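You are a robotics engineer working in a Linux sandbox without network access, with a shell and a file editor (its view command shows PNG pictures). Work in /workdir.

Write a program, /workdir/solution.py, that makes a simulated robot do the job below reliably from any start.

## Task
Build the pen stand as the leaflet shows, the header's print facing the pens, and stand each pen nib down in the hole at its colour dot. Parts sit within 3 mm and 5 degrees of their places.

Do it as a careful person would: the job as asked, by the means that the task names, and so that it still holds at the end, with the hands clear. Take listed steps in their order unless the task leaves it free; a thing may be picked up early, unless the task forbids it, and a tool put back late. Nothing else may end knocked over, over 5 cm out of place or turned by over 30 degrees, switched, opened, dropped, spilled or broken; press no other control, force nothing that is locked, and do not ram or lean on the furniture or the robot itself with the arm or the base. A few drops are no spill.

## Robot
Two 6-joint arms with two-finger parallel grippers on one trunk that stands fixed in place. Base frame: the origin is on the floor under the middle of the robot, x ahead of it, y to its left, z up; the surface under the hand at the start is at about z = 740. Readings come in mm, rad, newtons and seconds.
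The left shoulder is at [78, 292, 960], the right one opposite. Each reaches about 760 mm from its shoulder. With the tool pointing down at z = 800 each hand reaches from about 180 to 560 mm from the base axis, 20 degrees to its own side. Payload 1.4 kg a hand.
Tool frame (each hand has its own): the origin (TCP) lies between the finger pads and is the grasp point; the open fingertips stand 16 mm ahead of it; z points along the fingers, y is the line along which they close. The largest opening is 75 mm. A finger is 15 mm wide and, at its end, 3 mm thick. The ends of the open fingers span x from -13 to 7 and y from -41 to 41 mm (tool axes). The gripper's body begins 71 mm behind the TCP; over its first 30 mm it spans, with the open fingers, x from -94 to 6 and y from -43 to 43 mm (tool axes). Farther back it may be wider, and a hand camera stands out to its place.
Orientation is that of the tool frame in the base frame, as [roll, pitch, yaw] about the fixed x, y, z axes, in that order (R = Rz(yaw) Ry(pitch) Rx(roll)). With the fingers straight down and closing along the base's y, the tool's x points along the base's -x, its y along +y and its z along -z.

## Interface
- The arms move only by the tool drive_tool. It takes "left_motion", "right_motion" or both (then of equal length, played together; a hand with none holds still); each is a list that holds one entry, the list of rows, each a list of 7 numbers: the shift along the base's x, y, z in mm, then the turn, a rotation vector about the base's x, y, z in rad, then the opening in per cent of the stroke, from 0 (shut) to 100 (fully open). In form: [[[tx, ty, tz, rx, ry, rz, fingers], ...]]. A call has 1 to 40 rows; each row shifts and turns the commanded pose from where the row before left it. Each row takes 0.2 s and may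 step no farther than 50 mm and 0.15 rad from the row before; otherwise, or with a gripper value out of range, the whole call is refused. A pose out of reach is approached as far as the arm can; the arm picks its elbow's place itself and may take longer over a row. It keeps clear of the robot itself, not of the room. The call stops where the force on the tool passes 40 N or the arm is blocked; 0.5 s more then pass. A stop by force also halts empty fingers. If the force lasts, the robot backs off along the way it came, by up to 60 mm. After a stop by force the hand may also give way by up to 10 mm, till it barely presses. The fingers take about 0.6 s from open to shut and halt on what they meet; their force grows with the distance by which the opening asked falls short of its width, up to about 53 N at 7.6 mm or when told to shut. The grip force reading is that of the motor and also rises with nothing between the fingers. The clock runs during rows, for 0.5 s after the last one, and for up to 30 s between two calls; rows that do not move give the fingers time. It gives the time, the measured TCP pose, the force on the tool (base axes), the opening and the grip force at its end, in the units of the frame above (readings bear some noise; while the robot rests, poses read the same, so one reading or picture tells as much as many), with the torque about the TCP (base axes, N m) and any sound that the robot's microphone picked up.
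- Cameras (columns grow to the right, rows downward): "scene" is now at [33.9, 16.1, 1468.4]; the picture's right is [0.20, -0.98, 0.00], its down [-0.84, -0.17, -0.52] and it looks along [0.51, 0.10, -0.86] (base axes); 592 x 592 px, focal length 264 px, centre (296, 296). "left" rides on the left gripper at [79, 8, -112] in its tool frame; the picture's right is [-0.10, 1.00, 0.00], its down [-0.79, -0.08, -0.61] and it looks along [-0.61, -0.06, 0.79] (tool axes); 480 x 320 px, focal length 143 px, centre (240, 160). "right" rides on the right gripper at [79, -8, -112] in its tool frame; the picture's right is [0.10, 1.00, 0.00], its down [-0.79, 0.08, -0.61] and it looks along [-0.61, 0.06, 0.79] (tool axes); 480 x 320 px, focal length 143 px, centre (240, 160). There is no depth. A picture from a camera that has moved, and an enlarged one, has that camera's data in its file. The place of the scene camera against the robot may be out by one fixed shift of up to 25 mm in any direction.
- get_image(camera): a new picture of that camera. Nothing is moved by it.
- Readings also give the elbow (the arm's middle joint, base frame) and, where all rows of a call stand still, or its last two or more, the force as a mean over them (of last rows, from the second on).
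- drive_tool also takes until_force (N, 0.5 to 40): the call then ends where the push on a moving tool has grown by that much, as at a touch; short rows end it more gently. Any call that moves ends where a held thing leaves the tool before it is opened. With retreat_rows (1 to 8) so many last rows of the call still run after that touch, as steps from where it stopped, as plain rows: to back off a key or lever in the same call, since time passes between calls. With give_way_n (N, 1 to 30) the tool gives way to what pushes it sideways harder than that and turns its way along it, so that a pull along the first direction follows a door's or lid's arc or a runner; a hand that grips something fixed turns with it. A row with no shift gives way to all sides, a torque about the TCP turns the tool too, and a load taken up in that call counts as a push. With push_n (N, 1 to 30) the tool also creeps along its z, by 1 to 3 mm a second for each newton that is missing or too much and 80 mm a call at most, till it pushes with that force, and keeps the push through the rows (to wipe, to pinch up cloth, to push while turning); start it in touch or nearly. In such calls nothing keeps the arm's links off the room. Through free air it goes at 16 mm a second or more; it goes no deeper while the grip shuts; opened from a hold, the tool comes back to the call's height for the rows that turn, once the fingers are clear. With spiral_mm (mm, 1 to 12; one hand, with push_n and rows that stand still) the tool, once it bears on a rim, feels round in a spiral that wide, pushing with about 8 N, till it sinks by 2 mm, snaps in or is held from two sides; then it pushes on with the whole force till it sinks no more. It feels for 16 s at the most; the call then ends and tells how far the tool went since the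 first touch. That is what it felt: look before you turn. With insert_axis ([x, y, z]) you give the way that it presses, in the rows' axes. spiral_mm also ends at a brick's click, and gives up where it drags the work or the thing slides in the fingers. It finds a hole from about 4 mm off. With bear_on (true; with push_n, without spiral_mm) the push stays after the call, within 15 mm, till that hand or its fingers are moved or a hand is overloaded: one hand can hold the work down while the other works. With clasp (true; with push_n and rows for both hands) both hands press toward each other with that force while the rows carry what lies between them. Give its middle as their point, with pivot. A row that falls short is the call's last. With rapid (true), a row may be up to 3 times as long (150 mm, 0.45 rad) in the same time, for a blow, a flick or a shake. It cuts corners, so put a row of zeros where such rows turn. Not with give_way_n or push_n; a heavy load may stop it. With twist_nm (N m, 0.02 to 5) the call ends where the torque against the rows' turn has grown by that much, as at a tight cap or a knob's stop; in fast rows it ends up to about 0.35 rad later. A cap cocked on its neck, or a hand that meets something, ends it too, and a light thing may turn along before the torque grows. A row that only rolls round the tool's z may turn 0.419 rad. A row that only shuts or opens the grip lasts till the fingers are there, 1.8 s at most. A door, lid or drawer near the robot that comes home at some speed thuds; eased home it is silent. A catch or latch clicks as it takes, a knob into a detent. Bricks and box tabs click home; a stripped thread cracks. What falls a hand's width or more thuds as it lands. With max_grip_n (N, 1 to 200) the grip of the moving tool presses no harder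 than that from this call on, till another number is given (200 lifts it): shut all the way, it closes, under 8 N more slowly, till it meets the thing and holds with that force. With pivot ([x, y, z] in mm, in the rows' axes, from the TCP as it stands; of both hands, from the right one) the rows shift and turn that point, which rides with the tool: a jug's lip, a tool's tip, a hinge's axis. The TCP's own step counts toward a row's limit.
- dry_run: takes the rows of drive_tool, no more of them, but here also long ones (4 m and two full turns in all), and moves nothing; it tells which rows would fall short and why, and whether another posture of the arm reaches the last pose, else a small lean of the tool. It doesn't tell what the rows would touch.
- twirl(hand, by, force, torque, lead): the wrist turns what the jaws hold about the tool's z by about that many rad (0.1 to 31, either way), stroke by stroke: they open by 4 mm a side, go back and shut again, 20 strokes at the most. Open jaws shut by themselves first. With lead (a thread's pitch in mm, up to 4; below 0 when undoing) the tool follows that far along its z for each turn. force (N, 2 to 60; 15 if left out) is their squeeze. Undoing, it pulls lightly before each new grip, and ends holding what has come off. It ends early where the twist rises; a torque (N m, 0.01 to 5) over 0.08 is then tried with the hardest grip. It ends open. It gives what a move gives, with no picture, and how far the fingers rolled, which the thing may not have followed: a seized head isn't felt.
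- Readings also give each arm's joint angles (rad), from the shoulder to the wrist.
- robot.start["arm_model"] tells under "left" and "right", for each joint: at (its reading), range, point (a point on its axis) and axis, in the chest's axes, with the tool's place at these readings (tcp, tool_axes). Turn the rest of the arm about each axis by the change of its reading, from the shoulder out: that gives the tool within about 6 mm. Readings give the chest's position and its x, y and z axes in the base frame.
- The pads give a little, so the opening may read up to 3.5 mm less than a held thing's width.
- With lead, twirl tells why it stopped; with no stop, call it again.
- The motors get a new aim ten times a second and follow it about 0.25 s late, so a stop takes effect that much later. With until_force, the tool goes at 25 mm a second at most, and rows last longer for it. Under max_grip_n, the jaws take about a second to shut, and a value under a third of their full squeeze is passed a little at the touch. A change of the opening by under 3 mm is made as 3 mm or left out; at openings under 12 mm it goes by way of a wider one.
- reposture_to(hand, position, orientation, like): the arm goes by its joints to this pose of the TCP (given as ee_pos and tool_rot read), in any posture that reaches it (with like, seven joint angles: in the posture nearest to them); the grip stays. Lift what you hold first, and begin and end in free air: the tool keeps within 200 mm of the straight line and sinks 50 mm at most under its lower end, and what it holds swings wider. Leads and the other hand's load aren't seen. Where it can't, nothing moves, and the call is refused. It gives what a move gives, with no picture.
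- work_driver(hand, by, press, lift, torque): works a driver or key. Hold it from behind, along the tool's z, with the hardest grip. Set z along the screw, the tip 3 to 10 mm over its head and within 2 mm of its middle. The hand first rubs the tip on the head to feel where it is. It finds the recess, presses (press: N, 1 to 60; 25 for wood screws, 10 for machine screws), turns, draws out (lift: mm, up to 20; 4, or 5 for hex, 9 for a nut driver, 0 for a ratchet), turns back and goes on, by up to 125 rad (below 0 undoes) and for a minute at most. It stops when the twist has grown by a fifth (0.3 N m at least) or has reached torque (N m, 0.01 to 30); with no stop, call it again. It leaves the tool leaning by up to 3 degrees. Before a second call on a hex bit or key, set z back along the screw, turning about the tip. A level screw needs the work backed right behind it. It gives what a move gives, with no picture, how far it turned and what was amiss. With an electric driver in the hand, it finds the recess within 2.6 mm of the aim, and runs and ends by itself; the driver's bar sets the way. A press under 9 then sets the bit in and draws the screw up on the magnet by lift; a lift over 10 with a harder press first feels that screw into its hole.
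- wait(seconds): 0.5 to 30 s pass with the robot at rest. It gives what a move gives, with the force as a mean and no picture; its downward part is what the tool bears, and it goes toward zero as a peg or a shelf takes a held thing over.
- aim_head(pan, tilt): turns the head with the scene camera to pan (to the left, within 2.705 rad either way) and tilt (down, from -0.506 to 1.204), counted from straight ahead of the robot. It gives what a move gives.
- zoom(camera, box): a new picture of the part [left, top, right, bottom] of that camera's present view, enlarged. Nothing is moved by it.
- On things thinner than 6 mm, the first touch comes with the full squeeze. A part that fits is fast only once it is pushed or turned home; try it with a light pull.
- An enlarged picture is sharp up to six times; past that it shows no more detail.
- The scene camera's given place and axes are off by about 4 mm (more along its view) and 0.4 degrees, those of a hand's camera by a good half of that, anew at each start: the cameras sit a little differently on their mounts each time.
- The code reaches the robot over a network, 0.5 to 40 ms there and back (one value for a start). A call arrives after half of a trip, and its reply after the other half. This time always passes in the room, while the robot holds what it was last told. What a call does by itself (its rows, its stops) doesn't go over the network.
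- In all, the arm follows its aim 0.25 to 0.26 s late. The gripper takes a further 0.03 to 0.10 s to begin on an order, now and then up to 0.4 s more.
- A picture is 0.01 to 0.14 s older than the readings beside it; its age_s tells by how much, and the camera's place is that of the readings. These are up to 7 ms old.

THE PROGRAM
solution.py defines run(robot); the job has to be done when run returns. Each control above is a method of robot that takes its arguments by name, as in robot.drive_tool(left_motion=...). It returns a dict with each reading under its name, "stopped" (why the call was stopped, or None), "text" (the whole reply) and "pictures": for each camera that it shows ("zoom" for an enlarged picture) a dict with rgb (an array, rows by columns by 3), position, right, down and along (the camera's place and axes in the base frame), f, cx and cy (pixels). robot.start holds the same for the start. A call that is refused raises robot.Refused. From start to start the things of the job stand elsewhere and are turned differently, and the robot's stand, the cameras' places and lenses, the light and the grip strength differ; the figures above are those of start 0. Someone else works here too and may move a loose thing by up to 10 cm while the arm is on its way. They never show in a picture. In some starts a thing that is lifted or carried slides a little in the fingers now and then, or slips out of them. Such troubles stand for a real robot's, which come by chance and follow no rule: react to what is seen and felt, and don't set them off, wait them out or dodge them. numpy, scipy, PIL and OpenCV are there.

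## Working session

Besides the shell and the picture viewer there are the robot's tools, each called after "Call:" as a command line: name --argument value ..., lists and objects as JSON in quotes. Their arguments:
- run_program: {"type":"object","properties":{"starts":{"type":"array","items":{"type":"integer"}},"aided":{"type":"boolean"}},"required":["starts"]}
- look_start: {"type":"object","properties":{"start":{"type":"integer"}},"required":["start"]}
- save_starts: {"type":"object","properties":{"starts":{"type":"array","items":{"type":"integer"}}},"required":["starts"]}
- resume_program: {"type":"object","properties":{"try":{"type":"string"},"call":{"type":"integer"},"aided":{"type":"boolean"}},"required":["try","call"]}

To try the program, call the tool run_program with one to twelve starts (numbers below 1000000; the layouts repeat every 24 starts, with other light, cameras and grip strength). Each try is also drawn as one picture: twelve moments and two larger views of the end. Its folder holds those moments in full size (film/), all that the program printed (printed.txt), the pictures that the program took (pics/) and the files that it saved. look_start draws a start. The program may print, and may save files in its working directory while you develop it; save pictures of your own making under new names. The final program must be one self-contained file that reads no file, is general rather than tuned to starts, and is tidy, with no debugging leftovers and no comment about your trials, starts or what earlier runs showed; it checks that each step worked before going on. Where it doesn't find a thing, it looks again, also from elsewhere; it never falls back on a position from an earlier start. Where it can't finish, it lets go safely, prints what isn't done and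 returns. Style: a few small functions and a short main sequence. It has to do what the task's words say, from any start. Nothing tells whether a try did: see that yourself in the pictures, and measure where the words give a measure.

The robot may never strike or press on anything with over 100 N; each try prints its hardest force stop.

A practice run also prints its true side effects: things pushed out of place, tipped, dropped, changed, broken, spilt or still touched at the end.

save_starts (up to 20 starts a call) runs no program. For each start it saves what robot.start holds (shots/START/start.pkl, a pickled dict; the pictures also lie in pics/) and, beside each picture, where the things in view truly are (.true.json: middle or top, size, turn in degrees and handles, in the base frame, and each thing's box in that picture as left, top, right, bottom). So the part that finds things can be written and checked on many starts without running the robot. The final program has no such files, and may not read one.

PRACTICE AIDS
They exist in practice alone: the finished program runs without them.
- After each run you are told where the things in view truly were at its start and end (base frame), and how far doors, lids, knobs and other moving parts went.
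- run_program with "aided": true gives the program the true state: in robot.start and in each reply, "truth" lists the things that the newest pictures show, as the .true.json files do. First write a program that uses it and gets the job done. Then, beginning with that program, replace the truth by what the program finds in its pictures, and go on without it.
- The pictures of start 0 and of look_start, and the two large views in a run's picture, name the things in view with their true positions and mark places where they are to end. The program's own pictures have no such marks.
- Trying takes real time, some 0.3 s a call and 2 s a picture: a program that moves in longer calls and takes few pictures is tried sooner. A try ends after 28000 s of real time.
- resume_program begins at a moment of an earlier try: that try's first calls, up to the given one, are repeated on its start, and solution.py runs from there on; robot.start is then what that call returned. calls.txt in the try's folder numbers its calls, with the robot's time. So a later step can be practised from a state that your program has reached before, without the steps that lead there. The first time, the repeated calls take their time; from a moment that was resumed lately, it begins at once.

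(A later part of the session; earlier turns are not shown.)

```bash
cd /workdir; sed -n 1,600p solution.py
```

```text
import collections
import contextlib
import functools
import itertools
import numpy as np
import cv2
from scipy.linalg import block_diag
from scipy.optimize import linear_sum_assignment
from scipy.spatial import ConvexHull
from scipy.spatial.transform import Rotation as Rot

# ---------------------------------------------------------------- frames

X, Y, Z = np.eye(3)
DOWN = np.diag([-1.0, 1.0, -1.0])
TABLE = 740.0


def rx(a):
    return np.array([[1, 0, 0], [0, np.cos(a), -np.sin(a)], [0, np.sin(a), np.cos(a)]])


def ry(a):
    return np.array([[np.cos(a), 0, np.sin(a)], [0, 1, 0], [-np.sin(a), 0, np.cos(a)]])


def rz(a):
    return np.array([[np.cos(a), -np.sin(a), 0], [np.sin(a), np.cos(a), 0], [0, 0, 1]])


def expm(v):
    return cv2.Rodrigues(np.array(v, float))[0]


def rotvec(R):
    return Rot.from_matrix(R).as_rotvec()


def pose(p=(0, 0, 0), R=np.eye(3)):
    T = np.eye(4)
    T[:3, :3], T[:3, 3] = R, p
    return T


def flat(x, y, yaw, z=TABLE):
    return pose((x, y, z), rz(yaw))


def up(height):
    return pose((0, 0, height))


def back(distance):
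    return pose((0, 0, -distance))


def yaw_of(T):
    return np.arctan2(T[1, 0], T[0, 0])


def level(T):
    """The nearest pose that lies flat on the table."""
    return flat(*T[:2, 3], yaw_of(T))


def inv(T):
    return pose(-T[:3, :3].T @ T[:3, 3], T[:3, :3].T)


def apply(T, P):
    return np.asarray(P, float) @ T[:3, :3].T + T[:3, 3]


def twist(T):
    return np.r_[T[:3, 3], rotvec(T[:3, :3])]


def blend(A, B, t):
    return pose(A[:3, 3] + t * (B[:3, 3] - A[:3, 3]), expm(t * rotvec(B[:3, :3] @ A[:3, :3].T)) @ A[:3, :3])


def offset(A, B, points):
    """How far the points lie apart in two poses: sideways, and higher in the first."""
    d = apply(A, points) - apply(B, points)
    return norm(d[:, :2]).max(), d[:, 2].max()


def norm(v):
    return np.linalg.norm(v, axis=-1)


def unit(v):
    return np.asarray(v, float) / np.maximum(norm(v), 1e-9)[..., None]


def wrap(a):
    return (a + np.pi) % (2 * np.pi) - np.pi


# ---------------------------------------------------------------- arm kinematics

SIGN = {'left': -1, 'right': 1}
LOW = np.array([-2.583, -1.536, 0.45, -1.536, 0.035, -2.059])
HIGH = np.array([3.019, 2.059, 3.054, 1.536, 3.107, 2.059])


def link_frames(hand, q):
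    """The frames of the six links; the last one is the tool's."""
    s = SIGN[hand]
    T1 = pose((60, -300 * s, 960), rz(s * q[0]))
    T2 = T1 @ pose((20, 0, 0), ry(q[1]))
    T3 = T2 @ pose((0, 0, 264), ry(q[2]))
    T4 = T3 @ pose((-60, 0, 245), ry(q[3]))
    T5 = T4 @ pose((0, 0, 74), rx(s * (q[4] - np.pi / 2)))
    return np.stack([T1, T2, T3, T4, T5, T5 @ pose(R=rz(s * q[5])) @ pose((44, 0, 166.3))])


def fk(hand, q):
    return link_frames(hand, q)[-1]


def ik(hand, T):
    """Joint angles for one tool pose or an array of them; far outside the ranges where there are none."""
    s, fore = SIGN[hand], np.hypot(60, 245)
    x, z = T[..., :3, 0], T[..., :3, 2]
    w = T[..., :3, 3] - 44 * x - 166.3 * z - (60, -300 * s, 960)
    yaw = np.arctan2(w[..., 1], w[..., 0])
    c, n = np.cos(yaw), np.sin(yaw)
    xr, xt, zr, zt = (v[..., 0] * a + v[..., 1] * b for v in (x, z) for a, b in ((c, n), (-n, c)))
    pitch, side = np.arctan2(zr, z[..., 2]) % (2 * np.pi), np.arcsin(np.clip(-zt, -1, 1))
    sp, cp = np.sin(pitch), np.cos(pitch)
    roll = np.arctan2(xt * np.cos(side) + (xr * sp + x[..., 2] * cp) * np.sin(side), xr * cp - x[..., 2] * sp)
    r, h = np.hypot(w[..., 0], w[..., 1]) - 20 - 74 * sp, w[..., 2] - 74 * cp
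    bend = (r * r + h * h - 264 ** 2 - fore ** 2) / (2 * 264 * fore)
    e = np.arccos(np.clip(bend, -1, 1))
    q2 = np.arctan2(r, h) - np.arctan2(fore * np.sin(e), 264 + fore * np.cos(e))
    q3 = e + np.arctan2(60, 245) - np.maximum(bend - 1, 0)
    return np.stack([s * yaw, q2, q3, pitch - q2 - q3, np.pi / 2 + s * side, s * roll], -1)


def slack(q):
    """How far the joints are from the ends of their ranges."""
    return np.minimum(q - LOW, HIGH - q).min(-1)




# ---------------------------------------------------------------- shapes

def directions(vectors):
    """Eight unit vectors that hold each of the given directions once at least."""
    vectors = unit(vectors)
    first = ~np.tril(np.abs(vectors @ vectors.T) > 0.999, -1).any(1)
    return np.resize(vectors[first], (8, 3))


class Solid:
    """The convex hull of up to sixteen points."""

    def __init__(self, points):
        points = np.array(points, float)
        hull = ConvexHull(points)
        self.corners, self.faces = np.resize(points, (16, 3)), np.unique(hull.equations.round(5), axis=0)
        self.spots = points[hull.simplices].mean(1)
        self.centre = (points.min(0) + points.max(0)) / 2
        self.radius = norm(points - self.centre).max()
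        normals = self.faces[:, :3]
        on = np.abs(points @ normals.T + self.faces[:, 3]) < 0.01
        i, j = np.nonzero(np.triu(on.astype(int) @ on.T > 1, 1))
        self.axes = np.vstack([directions(normals), directions(points[i] - points[j])])


def box(xs, ys, zs):
    return Solid([(x, y, z) for x in xs for y in ys for z in zs])


def rod(x, y, r, zs):
    return Solid([(x + r * np.cos(a), y + r * np.sin(a), z) for a in np.arange(8) * np.pi / 4 for z in zs])


def rect(x, y, w, h, z):
    return [(x + i * w / 2, y + j * h / 2, z) for i, j in ((-1, -1), (1, -1), (1, 1), (-1, 1))]


class Shape:
    """The solids that a thing fills, spots that show its colour, and sample points on its edges.

    A sample holds its place, the edge's direction, the normals of the two faces that meet there,
    the direction to the brighter side if that is known, and a radius if it is the outline of a rod.
    """

    def __init__(self, *solids):
        self.samples = np.zeros((0, 16))
        self.fill(*solids)

    def fill(self, *solids):
        self.solids = solids
        self.corners, self.axes = np.stack([s.corners for s in solids]), np.stack([s.axes for s in solids])
        self.middle, self.spots = (self.corners.min((0, 1)) + self.corners.max((0, 1))) / 2, np.vstack([s.spots for s in solids])
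        return self

    def at(self, T):
        """The corners and axes of the solids in a pose."""
        return np.concatenate([apply(T, self.corners), self.axes @ T[:3, :3].T], 1)

    def edge(self, a, b, n1, n2, bright=(0, 0, 0), radius=0, step=5):
        a, b = np.array(a, float), np.array(b, float)
        n = max(1, round(norm(b - a) / step))
        rows = [[*(a + (i + 0.5) / n * (b - a)), *unit(b - a), *n1, *n2, *bright, radius] for i in range(n)]
        self.samples = np.vstack([self.samples, rows])
        return self

    def prism(self, loop, normal, depth, bright=0, step=5):
        """A flat outline, anticlockwise about its normal, drawn out by depth against that normal."""
        top = np.array(loop, float)
        ahead, down = np.roll(top, -1, 0), -depth * normal
        outs = unit(np.cross(ahead - top, normal))
        for a, b, out, before in zip(top, ahead, outs, np.roll(outs, 1, 0)):
            self.edge(a, b, normal, out, -out * bright, step=step)
            self.edge(a + down, b + down, -normal, out, step=step)
            self.edge(a, a + down, out, before, step=step)
        return self

    def opening(self, loop, bright=1, step=5):
        """The chamfered rim of an opening in a top face. It shows sharply only from the side that hides its wall."""
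        loop = np.array(loop, float)
        for a, b in zip(loop, np.roll(loop, -1, 0)):
            out = unit(np.cross(b - a, Z))
            self.edge(a, b, unit(out + 0.2 * Z), unit(out + 0.2 * Z), out * bright, step=step)
        return self

    def bore(self, x, y, z, r, bright=1):
        return self.opening([(x + r * np.cos(a), y + r * np.sin(a), z) for a in np.arange(16) * np.pi / 8], bright)


def gap(A, B, far=40.0):
    """A close lower bound, up to far, on the distance between two sets of placed solids."""
    a, b = A[:, :16], B[:, :16]
    i, j = np.nonzero(np.maximum(a.min(1)[:, None] - b.max(1), b.min(1) - a.max(1)[:, None]).max(2) < far)
    if not len(i):
        return far
    across = np.cross(A[i, 24:, None], B[j, None, 24:]).reshape(len(i), -1, 3)
    axes = unit(np.concatenate([A[i, 16:24], B[j, 16:24], across + 1e-7], 1)).transpose(0, 2, 1)
    a, b = a[i] @ axes, b[j] @ axes
    return min(far, np.maximum(a.min(1) - b.max(1), b.min(1) - a.max(1)).max(1).min())


FRONT_HOLES, BACK_HOLES, SPARE_HOLES = (-46, 0, 46), (-30, 30), (-84, -42, 0, 42, 84)


def slab(w, d, h, bright=0):
    return Shape(box((-w / 2, w / 2), (-d / 2, d / 2), (0, h))).prism(rect(0, 0, w, d, h), Z, h, bright)


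def base_shape():
    s = slab(196, 140, 22, bright=1)
    for opening in ((-80, -10, 7.6, 82.6), (80, -10, 7.6, 82.6), (0, 56, 122.6, 5.6), (0, 18, 134.6, 44.6)):
        s.opening(rect(*opening, 22))
    for x in FRONT_HOLES:
        s.bore(x, -38, 22, 7.1)
    return s.fill(box((-98, 98), (-70, 70), (0, 14)), box((-98, 98), (-70, -3.5), (14, 22)), box((-98, 98), (39.5, 70), (14, 22)),
                  box((-98, -66.5), (-4, 40), (14, 22)), box((66.5, 98), (-4, 40), (14, 22)))


def panel_shape():
    outline = [(-40, 0), (40, 0), (40, 15), (54, 15), (54, 107), (39, 107), (39, 117), (17, 117), (17, 107), (2, 107),
               (2, 65), (-17, 65), (-17, 75), (-39, 75), (-39, 65), (-52, 65), (-52, 15), (-40, 15)]
    fields = (((-40, 40), (0, 15)), ((-52, 54), (15, 65)), ((2, 54), (65, 107)), ((17, 39), (107, 117)), ((-39, -17), (65, 75)))
    return Shape(*(box((-2.5, 2.5), *f) for f in fields)).prism([(2.5, y, z) for y, z in outline], X, 5, step=4)


def header_shape():
    outline = [(-60, 0), (60, 0), (60, 15), (75, 15), (75, 240), (-75, 240), (-75, 15), (-60, 15)]
    s = Shape(box((-60, 60), (-1.5, 1.5), (0, 15)), box((-75, 75), (-1.5, 1.5), (15, 240)))
    return s.prism([(x, -1.5, z) for x, z in outline], -Y, 3).edge((-75, -1.5, 185), (75, -1.5, 185), -Y, -Y, -Z)


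def block_shape():
    s = slab(132, 42, 46)
    for x in BACK_HOLES:
        s.bore(x, 0, 46, 7.1)
    return s


def plate_shape(holes):
    s = slab(184, 46, 6)
    for x in (-80, 80):
        s.opening(rect(x, 0, 5.6, 22.6, 5), bright=0, step=3)
    for x in holes:
        s.bore(x, 0, 5, 6.1, bright=0)
    return s


def pen_shape():
    s = Shape(rod(0, 0, 5.5, (0, 148)))
    s.spots = rod(0, 0, 5.5, (128, 140)).corners
    nib = [(z, z + 2, 0.36 * z - 0.1) for z in (4, 6, 8, 10)]
    for (low, high, r), side in itertools.product((*nib, (15, 48, 5.4), (48, 118, 5), (118, 145, 5.5)), (-1, 1)):
        s.edge((0, 0, low), (0, 0, high), Z, Z, radius=r * side, step=4 if r == 5 else 2)
    for z, r, facing in ((12.3, 4, None), (48, 5.2, None), (118, 5.5, None), (145.5, 5.4, Z)):
        ring = [r * rz(a)[0] + z * Z for a in np.arange(13) * np.pi / 6]
        for a, b in zip(ring, ring[1:]):
            out = unit(np.cross(Z, b - a))
            s.edge(a, b, out, out if facing is None else facing)
    return s


def rest_shape():
    s = Shape(box((-66, -54), (-75, 75), (0, 14)), box((54, 66), (-75, 75), (0, 14)), box((-54, 54), (-8, 8), (0, 5)))
    return s.prism(rect(-60, 0, 12, 150, 14), Z, 14, 1).prism(rect(60, 0, 12, 150, 14), Z, 14, 1)


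def leaflet_shape():
    sheet = np.array([(-214, 60, 0), (214, 60, 0), (214, 218, 268), (-214, 218, 268)], float)
    normal = unit(np.cross(X, sheet[3] - sheet[0]))
    return Shape(Solid([*sheet, *(sheet[2:] * (1, 1, 0))])).prism(sheet, normal, 1, bright=1, step=12)


def finger_shape(side):
    def part(*outline):
        return Solid([(x, side * y, z) for x, z, thick in outline for y in (0, thick)])
    s = Shape(part((-5, 16, 2.5), (6, 16, 2.5), (7, -8, 6), (-27, -8, 6)), part((7, -8, 6), (-27, -8, 6), (7, -60, 26), (-70, -60, 26)),
              part((-50, -36, 17), (-95, -60, 27), (-95, -72, 27), (7, -72, 27), (7, -60, 27)))
    for line in (((7.1, 20.9, -48), (6.8, 7.8, -16)), ((6.2, 5.7, -4), (6.1, 2.7, 13)),
                 ((-43.6, 1.7, -30), (-21.9, 0.3, -6)), ((-17.3, 0, 0), (-5.5, 0, 12))):
        s.edge(*np.multiply(line, (1, side, 1)), X, -Z, step=2.5)
    return s


def palm_shape(side):
    lens = Solid(apply(pose((88, 8 * side, -119), ry(-0.657)), box((-12, 12), (-12, 12), (-12, 10)).corners[:8]))
    return Shape(box((-95, 6), (-45, 45), (-92, -63)), rod(-44, 0, 33, (-196, -92)), box((-95, -70), (-16, 16), (-112, -92)),
                 box((-15, 80), (4 * side - 7, 4 * side + 7), (-128, -117)), lens)


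LINKS = (Shape(box((-45, 55), (-48, 48), (-65, 35))), Shape(box((-38, 38), (-40, 40), (70, 295))),
         Shape(box((-95, -25), (-36, 36), (20, 275)), box((-60, 35), (-36, 36), (-35, 60))),
         Shape(Solid(apply(pose((0, 0, 74), ry(np.pi / 2)), rod(0, 0, 32, (-103, -30)).corners)),
               Solid([(x, y, z) for y in (-34, 34) for x, z in ((32, -25), (-25, -32), (-60, 10), (-60, 74), (0, 74), (32, 25))])))


def spread(shift, turn):
    """A pose's covariance, from its deviations in mm and degrees."""
    return np.diag(np.r_[np.broadcast_to(shift, 3), np.radians(np.broadcast_to(turn, 3))] ** 2 + 1e-12)


class Body:
    """A frame, fixed to its parent or to the room, with the covariance of its pose and perhaps a shape."""

    def __init__(self, local, shape=None, parent=None, name='', doubt=spread(0, 0)):
        self.local, self.shape, self.parent, self.name, self.doubt = local, shape, parent, name, doubt

    @property
    def T(self):
        return self.local if self.parent is None else self.parent.T @ self.local

    def chain(self):
        return [self] + (self.parent.chain() if self.parent else [])

    def attach(self, parent):
        self.local, self.parent = inv(parent.T) @ self.T if parent else self.T, parent

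    def loosen(self, shift, turn, frame=np.eye(4)):
        """Add to the doubt, along and about the axes of a frame that is given in the body's own."""
        R = frame[:3, :3]
        A = np.block([[R, np.cross(frame[:3, 3], R.T).T], [0 * R, R]])
        self.doubt = self.doubt + A @ spread(shift, turn) @ A.T

    def root(self):
        return np.linalg.cholesky(self.doubt)

    def learn(self, z, cov):
        self.doubt = self.root() @ cov @ self.root().T + spread(0.05, 0.02)


def solids_of(bodies):
    return np.concatenate([b.shape.at(b.T) for b in bodies])


def corners(*bodies):
    return solids_of(bodies)[:, :16].reshape(-1, 3)


# ---------------------------------------------------------------- fitting shapes to pictures

def hidden(eye, points, bodies, own=None):
    """Which points the bodies cover from the eye; its own housing covers nothing."""
    out = np.zeros(len(points), bool)
    for body in bodies:
        T = inv(body.T)
        start = apply(T, eye)
        rays = apply(T, points) - start
        length = norm(rays)
        for solid in body.shape.solids:
            to = solid.centre - start
            near = np.flatnonzero(~out & (to @ to - (rays @ to / length).clip(0, length) ** 2 < (solid.radius + 1) ** 2))
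            if len(near):
                rate = rays[near] @ solid.faces[:, :3].T
                t = -(solid.faces[:, :3] @ start + solid.faces[:, 3] + (0.4 if body is own else -0.8)) / np.where(rate == 0, 1e-9, rate)
                enter, leave = np.where(rate < 0, t, 0).max(1).clip(25 / length[near]), np.where(rate >= 0, t, 9).min(1)
                out[near] = enter < np.minimum(leave, 1 - 0.3 / length[near])
    return out


def camera_pose(pic):
    u, _, v = np.linalg.svd(np.stack([pic['right'], pic['down'], pic['along']], 1))
    return pose(pic['position'], u @ v)


class View:
    """A picture, and the body of the camera that took it."""

    def __init__(self, pic, camera):
        self.camera, self.f, self.c = camera, float(pic['f']), np.array([pic['cx'], pic['cy']], float) - 0.5
        self.rgb, self._maps = np.asarray(pic['rgb'], np.float32), None
        self.size, self.taken = np.array(self.rgb.shape[1::-1]), np.zeros(self.rgb.shape[:2], np.uint8)

    def project(self, P):
        Q = apply(inv(self.camera.T), P)
        return Q[..., :2] / np.maximum(Q[..., 2:], 1) * self.f + self.c

    def sample(self, uv):
        uv = uv.astype(np.float32)
        return cv2.remap(self.rgb, uv[..., 0], uv[..., 1], cv2.INTER_LINEAR, borderMode=cv2.BORDER_REPLICATE)

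    def colour(self, points, scene=(), own=None):
        """The median colour of those points that the camera sees."""
        uv = self.project(points)
        seen = (uv > 0).all(1) & (uv < self.size - 1).all(1) & ~hidden(self.camera.T[:3, 3], points, scene, own)
        return np.median(self.sample(uv[None, seen])[0], 0) if seen.any() else np.zeros(3)

    def discount(self, bodies, printed):
        """Mark the edges that known bodies account for, and all that is printed on some of them."""
        for e in (Edges(self, body, bodies) for body in bodies):
            half = e.tangent * 3 * self.f / norm(e.P - self.camera.T[:3, 3])[:, None]
            cv2.polylines(self.taken, list(np.rint(np.stack([e.uv - half, e.uv + half], 1)).astype(np.int32)), False, 1, 3)
            if e.body in printed and len(e.uv) > 2:
                cv2.fillConvexPoly(self.taken, cv2.convexHull(np.rint(e.uv).astype(np.int32)), 1)

    def blank(self, bodies):
        """Paint bodies out, so that whatever is there later counts as new."""
        for body in bodies:
            cv2.fillConvexPoly(self.rgb, cv2.convexHull(np.rint(self.project(corners(body))).astype(np.int32)), (-255,) * 3)

    def discount_old(self, old):
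        """Mark all that looks as it did in an older picture from the same place."""
        scale = old.f / self.f
        then = cv2.warpAffine(old.rgb, np.c_[scale * np.eye(2), old.c - scale * self.c], self.size, flags=cv2.INTER_LINEAR | cv2.WARP_INVERSE_MAP)
        new = np.abs(cv2.GaussianBlur(self.rgb - then, (0, 0), 1.5)).max(2) > 6
        self.taken[cv2.dilate(new.astype(np.uint8), np.ones((5, 5))) == 0] = 1

    def miss(self, uv, normal):
        """The distance in pixels from each point to the nearest edge that runs across its normal."""
        if self._maps is None:
            soft = cv2.GaussianBlur(np.sqrt(self.rgb + 20) * 20, (0, 0), 1.05)
            gx, gy = (cv2.Sobel(soft, cv2.CV_32F, i, 1 - i) for i in (1, 0))
            top = (gx * gx + gy * gy).argmax(2)[..., None]
            gx, gy = (np.take_along_axis(g, top, 2)[..., 0] for g in (gx, gy))
            edges = cv2.Canny(gx.astype(np.int16), gy.astype(np.int16), 14, 26, L2gradient=True) > 255 * self.taken
            turn = np.arctan2(gy, gx) / np.pi * 8
            self._maps = np.stack([cv2.distanceTransform((~edges | (np.abs((turn - k + 4) % 8 - 4) > 0.9)).astype(np.uint8), cv2.DIST_L2, 3)
                                   for k in range(8)])
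            self._maps[:, [0, -1]] = self._maps[:, :, [0, -1]] = 99
        at = np.rint(uv).astype(np.int32).clip(0, self.size - 1)
        return self._maps[np.round(np.arctan2(normal[:, 1], normal[:, 0]) / np.pi * 8).astype(int) % 8, at[..., 1], at[..., 0]]


class Edges:
    """The visible edge samples of one body in one view, and how they move with the free bodies."""

    def __init__(self, view, body, scene=(), free=(), keep=None):
        T, C, samples = body.T, view.camera.T, body.shape.samples
        P = apply(T, samples[:, :3])
        along, n1, n2, bright = (samples[:, i:i + 3] @ T[:3, :3].T for i in (3, 6, 9, 12))
        P = P + samples[:, 15:] * unit(np.cross(along, P - C[:3, 3]))
        if keep is None:
            back, uv = unit(C[:3, 3] - P), view.project(P)
            keep = (np.maximum((back * n1).sum(1), (back * n2).sum(1)) > 0.08) | (samples[:, 15] != 0)
            keep &= ((P - C[:3, 3]) @ C[:3, 2] > 20) & (uv > 3).all(1) & (uv < view.size - 4).all(1)
            keep &= np.abs((back * along).sum(1)) < 0.97
            keep[keep] = ~hidden(C[:3, 3], P[keep], scene, body)
        self.view, self.body, self.keep, self.P = view, body, keep, P[keep]
        self.uv, Q = view.project(self.P), apply(inv(C), self.P)
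        D = (np.eye(3)[:2] - Q[:, :2, None] / Q[:, 2:, None] * Z) * view.f / Q[:, 2:, None] @ C[:3, :3].T
        self.tangent = unit(np.einsum('nij,nj->ni', D, along[keep]))
        self.normal = self.tangent[:, ::-1] * (-1, 1)
        self.sign = np.sign(np.einsum('ni,nij,nj->n', self.normal, D, bright[keep]))
        self.motion = np.zeros((len(Q), 2, 6 * len(free)))
        for k, b in enumerate(free):
            sense = (b in body.chain()) - (b in view.camera.chain())
            if sense:
                R, arms = b.T[:3, :3], self.P - b.T[:3, 3]
                self.motion[:, :, 6 * k:6 * k + 3] = sense * D @ R
                self.motion[:, :, 6 * k + 3:6 * k + 6] = sense * D @ np.cross(R.T, arms[:, None]).transpose(0, 2, 1)
        self.J = np.einsum('ni,nik->nk', self.normal, self.motion)

    def measure(self, reach):
        """The offset in pixels to the likeliest edge in the picture, and how clear that edge is."""
        if not len(self.uv):
            return np.zeros(0), np.zeros(0)
        s = np.arange(-reach - 1.5, reach + 1.6, 0.5)
        line = self.uv[:, None] + s[:, None] * self.normal[:, None]
        profile = sum(self.view.sample(line + t * self.tangent[:, None]) for t in (-2, -1, 0, 1, 2)) / 5
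        slope = (profile[:, 4:] - profile[:, :-4] + profile[:, 3:-1] - profile[:, 1:-3]) / 3
        g = np.sqrt((slope ** 2).mean(2))
        a, b, c = g[:, :-2], g[:, 1:-1], g[:, 2:]
        at = s[3:-3] + 0.25 * (a - c) / np.minimum(a - 2 * b + c, -1e-6)
        clear = b * b / (b * b + 16) * ((b >= a) & (b > c)) * np.where(slope[:, 1:-1].sum(2) * self.sign[:, None] < 0, 0.1, 1)
        pick = (clear * b ** 0.25 / (1 + (at / (0.5 * reach)) ** 2)).argmax(1)[:, None]
        return np.take_along_axis(at, pick, 1)[:, 0].clip(-reach, reach), np.take_along_axis(clear, pick, 1)[:, 0]


class Fit:
    """Moves the free bodies, within their doubts, until the edges lie on those in the pictures."""

    def __init__(self, free, scene):
        self.free, self.scene, self.start = list(free), scene, [b.local for b in free]
        self.roots = [b.root() for b in free]
        self.S = block_diag(*self.roots)
        self.z, self.cov, self.sets = np.zeros(self.S.shape[1]), np.eye(self.S.shape[1]), []

    def put(self, z):
        self.z = z
        for body, T, d in zip(self.free, self.start, (self.S @ z).reshape(-1, 6)):
            body.local = T @ pose(d[:3], expm(d[3:]))

    def search(self, view, bodies):
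        """A random search from coarse to fine."""
        sets = [Edges(view, b, self.scene, self.free) for b in bodies]
        uv, normal, J = (np.concatenate([getattr(e, k) for e in sets]) for k in ('uv', 'normal', 'motion'))
        if len(uv) < 8:
            return
        rng = np.random.default_rng(0)
        some, root = rng.permutation(len(uv))[:160], np.linalg.cholesky(self.cov + 1e-12 * np.eye(len(self.z)))
        uv, normal, J = uv[some], normal[some], (J[some] @ self.S @ root).reshape(2 * len(some), -1)
        U, px, V = np.linalg.svd(J / np.sqrt(len(uv)), full_matrices=False)
        U, px, V = U[:, :6] * np.sqrt(len(uv)), px[:6] + 1e-9, V[:6]
        if px[0] < 1:
            return
        tries, tolerance = rng.normal(size=(2000, 6)) * px * 1.3 * (np.arange(2000) > 0)[:, None], max(px[0] * 0.5, 2.0)
        while True:
            cost = np.minimum(view.miss(uv + (tries @ U.T).reshape(len(tries), -1, 2), normal) / tolerance, 1).mean(1)
            best = distinct(tries[np.argsort(cost + 0.006 * ((tries / px) ** 2).sum(1))[:400]], 0.5 * tolerance, 12)
            if tolerance < 1.6:
                return self.put(self.z + root @ V.T @ (best[0] / px))
            tries = np.repeat(best, 80, 0)
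            size = rng.uniform(0.3, 1, (len(tries), 1)) * (np.arange(len(tries)) % 80 > 0)[:, None]
            tries += rng.normal(size=tries.shape) * np.minimum(0.45 * tolerance, px) * size
            tolerance *= 0.7

    def refine(self, reaches):
        for reach in reaches:
            self.sets = [Edges(e.view, e.body, free=self.free, keep=e.keep) for e in self.sets]
            found = [e.measure(reach) for e in self.sets]
            d, clear = (np.concatenate(v) for v in zip(*found))
            J, dz = np.concatenate([e.J for e in self.sets]) @ self.S, np.zeros(len(self.z))
            for _ in range(5):
                weight = clear / (1 + ((d - J @ dz) / (0.3 * reach)) ** 2) ** 2
                self.cov = np.linalg.inv(J.T * weight @ J + np.eye(len(dz)))
                dz = self.cov @ (J.T @ (weight * d) - self.z)
            self.put(self.z + dz)
        for e, (d, clear) in zip(self.sets, found):
            e.hits = (np.abs(d - e.J @ self.S @ dz) < 1.2) & (clear > 0.25)

    def add(self, view, *bodies):
        self.search(view, bodies)
        self.sets += [Edges(view, b, self.scene) for b in bodies]
        self.refine((5, 3, 2, 2))
        return self

    def support(self, *bodies, view=None, unseen=0):
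        """The share of the bodies' visible samples that found an edge. With few samples it tends to the value for unseen."""
        hits = np.concatenate([[]] + [e.hits for e in self.sets if e.body in bodies and view in (None, e.view)])
        return (hits.sum() + 8 * unseen) / (len(hits) + 8)

    def undo(self):
        self.put(0 * self.z)

    def keep(self):
        ends = np.cumsum([root.shape[1] for root in self.roots])
        for body, a, b in zip(self.free, np.r_[0, ends], ends):
            body.learn(self.z[a:b], self.cov[a:b, a:b])


def distinct(rows, apart, most):
    """The first rows that lie apart from each other."""
    kept = []
    while len(rows) and len(kept) < most:
        kept.append(rows[0])
        rows = rows[norm(rows - rows[0]) > apart]
    return np.array(kept)


def scan_table(view, group, rests, yaws):
    """The likeliest poses of a group's first body anywhere on the table, in any of its ways of resting."""
    body, found, rng = group[0], [], np.random.default_rng(0)
    shifts = np.stack(np.meshgrid(*[np.arange(-135, 136, 9)] * 2, [0]), -1).reshape(-1, 3)
    for (k, rest), yaw, x, y in itertools.product(enumerate(rests), np.radians(yaws), (290, 560), (-410, -137, 137, 410)):
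        body.local = flat(x, y, yaw) @ rest
        sets = [Edges(view, b, group) for b in group]
```

```bash
cd /workdir; sed -n 600,1010p solution.py
```

```text
        sets = [Edges(view, b, group) for b in group]
        P, normal = np.vstack([e.P for e in sets]), np.vstack([e.normal for e in sets])
        some = rng.permutation(len(P))[:70]
        if len(some) > 10:
            cost = np.minimum(view.miss(view.project(P[some] + shifts[:, None]), normal[some]) / (view.f / 90), 1).mean(1)
            found += [(cost[i], x + shifts[i, 0], y + shifts[i, 1], 80 * np.cos(yaw), 80 * np.sin(yaw), 99 * k) for i in np.argsort(cost)[:4]]
    return [flat(x, y, np.arctan2(s, c)) @ rests[round(k / 99)] for x, y, c, s, k in distinct(np.array(sorted(found))[:, 1:], 22, 12)]


# ---------------------------------------------------------------- the arms

STROKE = 75.0
SHAKE, STICKING = 1.9, np.radians([0.1, 0.45, -0.45, 0.25, 0.4, 0.2])
LEVERS = np.array([450, 450, 380, 280, 220, 150])
CROSSBAR = box((-100, 162), (-430, 430), (860, 895))
ROOM = Shape(box((0, 1000), (-900, 900), (600, TABLE)), CROSSBAR, box((-60, 50), (-50, 50), (895, 1500)),
             box((0, 1000), (690, 900), (600, 1100)), box((0, 1000), (-900, -690), (600, 1100))).at(np.eye(4))


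class Trouble(Exception):
    """A step went wrong and has to be begun again."""


def eased(n):
    t = np.arange(1, n + 1) / n
    return t * t * (3 - 2 * t)


def row_between(A, B):
    return np.r_[B[:3, 3] - A[:3, 3], rotvec(B[:3, :3] @ A[:3, :3].T)]


class Arm(Body):
    """An arm. As a body it is the tool where it truly stands: the readings, put right by six joint offsets and a shift."""

    def __init__(self, robot, hand):
        super().__init__(np.eye(4), palm_shape(-SIGN[hand]), name=hand + ' hand')
        self.robot, self.hand, self.q, self.opening, self.calibrated = robot, hand, None, STROKE, False
        self.other = self.load = self.plan = None
        self.bias, self.doubt = np.zeros(9), np.diag(np.r_[np.radians([0.8, 0.5, 0.8, 2.5, 2.2, 2.5]), 15, 13, 4] ** 2)
        self.fingers = {side: Body(np.eye(4), finger_shape(side), self) for side in (-1, 1)}
        self.links = [Body(np.eye(4), shape) for shape in LINKS]
        self.read(robot.start)
        self.aim, self.trim, self.gain = self.reading, np.zeros(6), 0.85
        self.mount = inv(self.reading) @ camera_pose(robot.start['pictures'][hand])
        self.camera = Body(self.mount, parent=self, name=hand, doubt=spread((1.5, 1.5, 3.5), 0.1))

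    def bodies(self):
        return [self, *self.fingers.values(), *self.links]

    def frames(self, q):
        return pose(self.bias[6:]) @ link_frames(self.hand, q + self.bias[:6])

    def joints(self, T):
        """The joint readings at which the tool truly stands at T."""
        return ik(self.hand, pose(-self.bias[6:]) @ T) - self.bias[:6]

    def read(self, reply):
        self.reading = pose(reply[self.hand + '_ee_pos'], Rot.from_euler('xyz', reply[self.hand + '_tool_rot']).as_matrix())
        self.width, q = reply[self.hand + '_gripper_width'], ik(self.hand, self.reading)
        moved = 0 if self.q is None else norm((q - self.q) * LEVERS)
        self.doubt[:6, :6] += np.eye(6) * np.radians(1) ** 2 * (moved / 8000 + 0.004 * min(moved / 3, 1))
        self.assume(q)

    def stir(self, scale):
        self.doubt[:6, :6] += np.eye(6) * np.radians(0.04 * scale) ** 2

    def assume(self, q):
        """Put the arm's bodies where these joint readings have them."""
        self.q = q
        *links, _, self.local = self.frames(q)
        for body, T in zip(self.links, links):
            body.local = T
        for side, finger in self.fingers.items():
            finger.local = pose((0, side * self.width / 2, 0))

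    def slopes(self):
        """How the tool moves, in its own axes, with each of the nine errors."""
        T = self.frames(self.q)[-1]
        turns = [twist(inv(T) @ self.frames(self.q + dq)[-1]) * 1e4 for dq in np.eye(6) / 1e4]
        return np.column_stack(turns + [np.r_[axis, 0, 0, 0] for axis in T[:3, :3]])

    def root(self):
        return self.slopes() @ np.linalg.cholesky(self.doubt)

    def learn(self, z, cov):
        L, J = np.linalg.cholesky(self.doubt), self.slopes()
        self.bias = self.bias + L @ z
        self.bias += L @ np.linalg.pinv(J @ L) @ twist(inv(self.frames(self.q)[-1]) @ self.local)
        self.doubt = L @ cov @ L.T
        self.assume(self.q)

    def solids(self, q, opening):
        """The solids of the fingers, of the palm and of the links."""
        *links, _, T = self.frames(q)
        fingers = [f.shape.at(T @ pose((0, side * opening / 2, 0))) for side, f in self.fingers.items()]
        return np.concatenate(fingers), self.shape.at(T), np.concatenate([s.at(L) for s, L in zip(LINKS, links)])

    def room(self, q, obstacles):
        """How much room the arm and its load have at these joint readings."""
        fingers, palm, links = self.solids(q, self.width)
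        hand = [fingers, palm] + ([self.load.shape.at(self.frames(q)[-1] @ self.load.local)] if self.load else [])
        return min(gap(np.concatenate(hand + [links[1:]]), obstacles, 60), gap(np.concatenate(hand), links[:2], 60))

    def play(self, path):
        """Drive through poses that are given as readings, and come to rest."""
        path = path + path[-1:] * 2
        for start in range(0, len(path), 40):
            poses = [self.aim] + path[start:start + 40]
            rows = [[*map(float, row_between(A, B)), self.opening / STROKE * 100] for A, B in zip(poses, poses[1:])]
            reply = self.robot.drive_tool(**{self.hand + '_motion': [rows]})
            self.read(reply)
            self.other.read(reply)
            self.aim = poses[-1]
            short = next((reply[key] for key in reply if 'out of reach' in key), None)
            if short or reply['stopped']:
                self.halt(reply)
                raise Trouble(f'the {self.name} stopped: {reply["stopped"] or short}')

    def halt(self, reply):
        """Make the pose that the tool has got to the commanded one, as a stop does by itself."""
        self.aim, self.trim = self.reading, np.zeros(6)
        if not reply['stopped']:
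            position, orientation, like = (list(reply[f'{self.hand}_{key}']) for key in ('ee_pos', 'tool_rot', 'joint angles'))
            self.read(self.robot.reposture_to(hand=self.hand, position=position, orientation=orientation, like=like))

    def sweep(self, route):
        """Move through joint readings, easing into each of them."""
        path = []
        for a, b in zip([ik(self.hand, self.aim)] + route, route):
            for n in itertools.count(2 + int(norm((b - a) * LEVERS) / 60)):
                poses = [fk(self.hand, a + t * (b - a)) for t in (0, *eased(n))]
                steps = np.array([row_between(A, B) for A, B in zip(poses, poses[1:])])
                if norm(steps[:, :3]).max() < 42 and norm(steps[:, 3:]).max() < 0.135:
                    break
            path += poses[1:]
        self.trim, self.gain = np.zeros(6), 0.85
        self.play(path)

    def command(self, T, shake=0):
        """The pose to ask for so that the tool comes to T."""
        q = self.joints(T)
        if slack(q) < 0.015:
            raise Trouble(f'the {self.name} cannot reach there')
        return fk(self.hand, (q + self.trim + shake * STICKING).clip(LOW + 0.004, HIGH - 0.004))

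    def intended(self):
        """The true pose that the tool is aiming at."""
        return self.frames(ik(self.hand, self.aim) - self.trim)[-1]

    def trace(self, poses, shake=0):
        """Move through true poses. Small shakes of the joints, which die away at the end, free them from their friction."""
        shakes = shake * np.r_[np.ones(len(poses)), 1, 0.9, 0.8, 0.7, 0.6, 0][:None if shake else len(poses)]
        shakes[::2] *= -1
        self.play([self.command(T, k) for T, k in zip([*poses] + [poses[-1]] * 6, shakes)])

    def slide(self, T, pace=10, shake=0):
        """Move straight to T by so many mm a row."""
        start = self.intended()
        step = row_between(start, T)
        self.trace([blend(start, T, t) for t in eased(1 + int(max(norm(step[:3]), 300 * norm(step[3:])) / pace + 0.6))], shake)

    def settle(self, T, within, points=((0, 0, 16),), pace=10, tries=4):
        """Bring the tool to T until the given points, which ride with it, are within so many mm of their places."""
        for _ in range(tries):
            self.slide(T, pace, SHAKE)
            error = norm(apply(self.T, points) - apply(T, points)).max()
            if error < within:
                return
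            self.trim, self.gain = (self.trim + self.gain * (self.joints(T) - self.q)).clip(-0.03, 0.03), max(0.55 * self.gain, 0.3)

    def grip(self, opening):
        self.opening = min(opening, STROKE)
        self.play([self.aim])

    def holds(self, width):
        return max(0.6, width - 4.5) < self.width < width + 3

    def relax(self):
        """Aim at the pose that the tool has, so that it presses on nothing."""
        self.slide(self.T)


class Router:
    """Finds joint readings that lead an arm to a goal in free, straight stretches. Near the two ends less margin will do."""

    def __init__(self, arm, goal, obstacles, margin):
        self.arm, self.goal, self.obstacles, self.margin, self.rng = arm, goal, obstacles, margin, np.random.default_rng()
        self.ends = [(q, arm.room(q, obstacles) - 2) for q in (arm.q, goal)]

    def advance(self, a, b):
        """The share of a stretch that is free."""
        length, t = norm((b - a) * LEVERS) + 1e-6, 0
        while t < 1:
            q = a + t * (b - a)
            need = min([self.margin] + [room + 0.12 * norm((q - end) * LEVERS) for end, room in self.ends])
            spare = self.arm.room(q, self.obstacles) - need
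            if spare < 0:
                return max(0, t - 25 / length)
            t += (7 + spare) / length
        return 1

    def grow(self, tree, target):
        way = min(tree, key=lambda w: norm((w[-1] - target) * LEVERS))
        t = self.advance(way[-1], target)
        if t > 0:
            tree.append(way + [way[-1] + t * (target - way[-1])])
        return t

    def explore(self):
        """Grow a random tree from each end until they meet."""
        trees = [[self.arm.q]], [[self.goal]]
        for i in range(700):
            tree, other = trees[i % 2], trees[1 - i % 2]
            target = tree[self.rng.integers(len(tree))][-1] + self.rng.normal(size=6) / LEVERS * self.rng.uniform(20, 140)
            if self.grow(tree, target.clip(LOW + 0.06, HIGH - 0.06)) and self.grow(other, tree[-1][-1]) == 1:
                return self.shorten(trees[0][-1] + trees[1][-1][-2::-1])
        return None

    def shorten(self, route):
        """Cut corners, then leave out every stop that isn't needed."""
        for _ in range(12 if len(route) > 2 else 0):
            i, (s, t) = self.rng.integers(1, len(route) - 1), self.rng.uniform(0.2, 1, 2)
            a, b = route[i] + s * (route[i - 1] - route[i]), route[i] + t * (route[i + 1] - route[i])
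            if self.advance(a, b) == 1:
                route[i:i + 1] = [a, b]
        stops = [0]
        while (here := stops[-1]) < len(route) - 1:
            stops.append(next(k for k in range(len(route) - 1, here, -1) if k == here + 1 or self.advance(route[here], route[k]) == 1))
        return [route[k] for k in stops]

    def cost(self, route):
        """The hand's way should be short and low, and stay well over the table."""
        P = np.array([fk(self.arm.hand, q)[:3, 3] for a, b in zip(route, route[1:]) for q in np.linspace(a, b, 8)])
        return norm(np.diff(P, axis=0)).sum() + P[:, 2].max() + 3 * max(0, 350 - P[:, 0].min()) + 20 * len(route)

    def route(self):
        """The stops of the best of several ways, or None. A load is worth more tries."""
        if self.advance(self.arm.q, self.goal) == 1:
            return [self.goal]
        routes = list(itertools.takewhile(bool, (self.explore() for _ in range(12 if self.arm.load else 3))))
        return min(routes, key=self.cost)[1:] if routes else None


# ---------------------------------------------------------------- the things of the job

WHITE, GREEN, BLUE, WOOD = (200, 203, 210), (60, 145, 130), (92, 132, 152), (150, 112, 72)
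TABLE_TOP = np.array(rect(450, 0, 560, 1000, TABLE) + rect(800, 0, 0, 600, 1010))
AWAY = pose((-3000, 0, 3000))
HALF_TURNS = np.stack([flat(0, 0, a, 0) for a in (0, np.pi)])
ALL_TURNS = np.stack([flat(0, 0, a, 0) for a in np.arange(24) * np.pi / 12])
Grip = collections.namedtuple('Grip', 'pose merit width')


def grips(width, points, turns, tilts, middle=(0, 0), depths=(16,), frame=np.eye(4)):
    """Tool poses on a thing, with the fingertips past the point by the depth. Upright, deep and near the middle is best."""
    return [Grip(frame @ pose(p, rz(turn) @ ry(-tilt) @ DOWN) @ back(16 - depth),
                 np.log(depth + 3) / 4 - abs(tilt) / 8 - norm(p[:2] - middle) / 500, width)
            for p, turn, tilt, depth in itertools.product(np.array(points, float), np.radians(turns), np.radians(tilts), depths)]


def pinches(width, reach, points, turns):
    """Grips on a thin thing that has fallen on its side. The fingertips reach below the points, down to the table."""
    depths = {tilt: (reach - 6 * np.cos(np.radians(tilt))) / np.sin(np.radians(tilt)) for tilt in (52, 60, 68, 78, 90)}
    return [grip for tilt in depths for grip in grips(width, points, turns, (tilt, -tilt), points[0][:2], (depths[tilt],))]


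class Slot(Body):
    """A place for a part, in a holder or on the table.

    The part comes to it from the approach. Over the last stretch, depth, it is guided; the very last bit, fall, it may slide by itself.
    """

    def __init__(self, local, holder=None, approach=(0, 0, 25), depth=10, fall=0):
        super().__init__(local, parent=holder)
        self.approach, self.lift, self.depth, self.fall = pose(approach), approach[2], depth, fall

    def far(self):
        return self.T @ inv(self.local) @ self.approach @ self.local


class Thing(Body):
    """Something on the table, with its colour and the ways to grip it."""

    def __init__(self, name, shape, tint, grips=(), yaws=np.arange(0, 360, 7.5)):
        super().__init__(AWAY, shape, name=name)
        self.tint, self.grips, self.yaws, self.rests, self.fallen = tint, grips, yaws, [np.eye(4)], False

    def stir(self, scale):
        """Allow for what it may have moved since it was last seen."""
        if isinstance(self.parent, Arm):
            self.loosen(*scale * np.array([(1, 0.1, 1), (0.1, 0.5, 0.1)]), inv(self.local))
        elif self.parent:
            self.loosen(0.1 * scale, np.multiply(self.wobble, scale))
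        elif self.fallen:
            self.loosen(0.7 * scale, 0.5 * scale, pose(self.shape.middle))
        else:
            self.loosen(*scale * np.array([(0.5, 0.5, 0.03), (0.02, 0.02, 0.2)]))


class Part(Thing):
    """A thing that goes from its berth to its place in the stand, led by its guides. Its turns leave it looking the same."""

    def __init__(self, name, shape, tint, grips, berth, place, guides, turns=HALF_TURNS[:1], wobble=0.03, rests=(), spares=()):
        super().__init__(name, shape, tint, grips)
        self.place, self.guides, self.turns, self.wobble, self.spares = place, np.array(guides, float), turns, wobble, list(spares)
        self.lying = [pose(-R @ shape.middle * (1, 1, 0) - Z * (shape.corners @ R[2]).min(), R) for R in rests or [np.eye(3)]]
        self.origin = berth
        self.sit(berth)

    def sit(self, slot):
        self.parent, self.local, self.berth = slot.parent, slot.local, slot

    def come_loose(self, T):
        """It is in no slot: it may lie in any way, and may need other grips."""
        self.berth = Slot(self.berth.T, approach=(0, 0, self.place.depth + 15))
        self.grips, self.rests = self.grips + self.spares * (not self.fallen), self.lying
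        self.parent, self.local, self.fallen = None, T, True


def make_holders():
    rims = range(-30, 31, 10)
    back_rim = grips(31, [(x, 55, 22) for x in (-40, 0, 40)], (0, 180), rims, depths=(6,))
    side_rims = grips(31, [(x, 18, 22) for x in (-82, 82)], (90, 270), rims, depths=(6,))
    return (Thing('base', base_shape(), WHITE, back_rim + side_rims),
            Thing('rack', slab(170, 170, 26, 1), WOOD, grips(22, [(x, -74, 26) for x in (-12, 8, 28)], (0, 180), rims, (0, -74), (8,))),
            Thing('plate rest', rest_shape(), WOOD), Thing('pen block', slab(220, 50, 40, 1), WOOD),
            Thing('leaflet', leaflet_shape(), WHITE, yaws=np.arange(-135, -45, 2)))


def make_panel(side, base, rack):
    points = [(0, 28, 102), (0, 28, 110), (0, 28, 116), (0, 14, 96), (0, 42, 96)]
    return Part(('right' if side > 0 else 'left') + ' side panel', panel_shape(), WHITE,
                grips(5, points, (90, -90), range(-45, 46, 9), (0, 12)) + grips(5, [(0, 20, 98)], (90, -90), range(-45, 46, 9), (0, 12), (28,)),
                Slot(flat(8, -60 if side > 0 else -5, side * np.pi / 2, 11), rack, (0, 0, 32), 15),
                Slot(pose((80 * side, -10, 7)), base, (0, 0, 34), 15), [(0, -40, 0), (0, 40, 0)],
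                rests=[ry(np.pi / 2), ry(-np.pi / 2)], spares=pinches(52, 3, [(0, 28, 80), (0, 28, 95)], (0, 180)))


def make_block(base):
    def over(face):
        points = [(x, 0, 9) for x in (0, 20, -20, 40, -40)]
        return grips(42 + face % 2 * 4, points, (0,), range(-60, 61, 10), frame=pose((0, 0, 23), rx(face * np.pi / 2)))
    return Part('step block', block_shape(), GREEN, over(0), Slot(AWAY), Slot(pose((0, 18, 16)), base, (0, 0, 120), 6),
                rect(0, 0, 132, 42, 0), HALF_TURNS, rests=[rx(0), rx(np.pi / 2), rx(np.pi), ry(np.pi / 2)], spares=over(1) + over(2) + over(3))


def make_header(base, rack):
    points = [(x, 0, z) for x in (0, 30, -30, 60, -60) for z in (222, 205, 190)] + [(x, 0, z) for x in (-62, 62) for z in (165, 135, 105)]
    return Part('header', header_shape(), WHITE, grips(3, points, (0, 180), range(-90, 91, 10)),
                Slot(pose((0, 54.5, 11), rx(-0.04)), rack, (0, 0, 24), 15), Slot(pose((0, 56, 7)), base, (0, 10, 29), 15),
                [(-60, 0, 0), (60, 0, 0)], wobble=(0.25, 0.03, 0.03), rests=[rx(np.pi / 2), rx(-np.pi / 2)])


def make_plate(name, holes, y, place, base, rest):
    points = [(s * x, 0, 3) for s in (1, -1) for x in (10, 35, 58, 68, 74, 80)]
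    ends = grips(46, [(91.5, 0, 3)], (0,), (-4, 0), depths=(13,)) + grips(46, [(-98, 0, 2.5)], (0,), (47, 50, 53), depths=(13,))
    return Part(name, plate_shape(holes), BLUE, grips(46, points, (0,), range(-60, 61, 5), depths=(1.5, 3.5, 6, 9.5)) + ends,
                Slot(pose((0, y, 14)), rest), Slot(pose(place), base, (0, -12, 28), 10, 4), [(-80, 0, 0), (80, 0, 0)], HALF_TURNS)


def make_pen(x, hole, base, tray):
    return Part('pen', pen_shape(), None, grips(11, [(0, 0, 132)], (0,), range(0, 71, 10)), Slot(pose((x, 0, 6)), tray, (0, 0, 50), 34, 4),
                Slot(pose(hole), base, (0, 0, 98), 75, 4), [(0, 0, 0), (0, 0, 60)], ALL_TURNS, (0.25, 0.25, 0),
                rests=[ry(np.pi / 2)], spares=pinches(11, 4.8, [(0, 0, z) for z in (132, 108, 74)], (0,)))


def chroma(rgb):
    return (np.array(rgb) + 12) / (np.sum(rgb) + 36)


def on_table(shift, turn):
    return spread((shift, shift, 0), (0, 0, turn))


class Cell:
    """The robot and everything round it, as far as it is known. The parts are in the leaflet's order."""

    def __init__(self, robot):
        self.robot, self.arms = robot, [Arm(robot, hand) for hand in SIGN]
        self.backdrop, self.front, self.arranged = None, None, False
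        self.arms[0].other, self.arms[1].other = self.arms[::-1]
        base, rack, rest, tray, _ = holders = self.base, self.rack, self.rest, self.tray, self.leaflet = make_holders()
        holes = [(x, 18, 44) for x in BACK_HOLES] + [(x, -38, 4) for x in FRONT_HOLES]
        self.block, self.header = make_block(base), make_header(base, rack)
        self.pens = [make_pen(x, hole, base, tray) for x, hole in zip(SPARE_HOLES, holes)]
        self.parts = [make_panel(1, base, rack), make_panel(-1, base, rack), self.block, self.header,
                      make_plate('front plate', FRONT_HOLES, 40, (0, -38, 72), base, rest),
                      make_plate('back plate', BACK_HOLES, -40, (0, 18, 114), base, rest), *self.pens]
        self.things, self.trunk = [*holders, *self.parts], Body(np.eye(4), Shape(CROSSBAR))
        self.lenses, T = robot.start['pictures'], camera_pose(robot.start['pictures']['scene'])
        self.head = Body(pose(T[:3, 3]), doubt=spread((0, 0, 14), (0.4, 0.4, 0)))
        self.eye = Body(pose(R=T[:3, :3]), parent=self.head, name='scene')

    def group(self, thing):
        """A thing and what it holds; or a part, its holder and the rest that is in there."""
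        holder = thing.parent or thing
        return [thing] + [t for t in self.things if t is not thing and holder in (t, t.parent)]

    def scene(self):
        return [*self.things, *self.arms[0].bodies(), *self.arms[1].bodies(), self.trunk]

    def obstacles(self, *but):
        return np.concatenate([ROOM, solids_of([t for t in self.things if t not in but])])

    def shoot(self, camera, points, pad=8):
        """An enlarged picture of the given points."""
        whole = View(self.lenses[camera.name], camera)
        uv = whole.project(points).clip(0, whole.size)
        half = np.maximum(np.ptp(uv, axis=0) / 2 + pad, 40)
        half = np.minimum((half / whole.size).max(), 0.5) * whole.size
```

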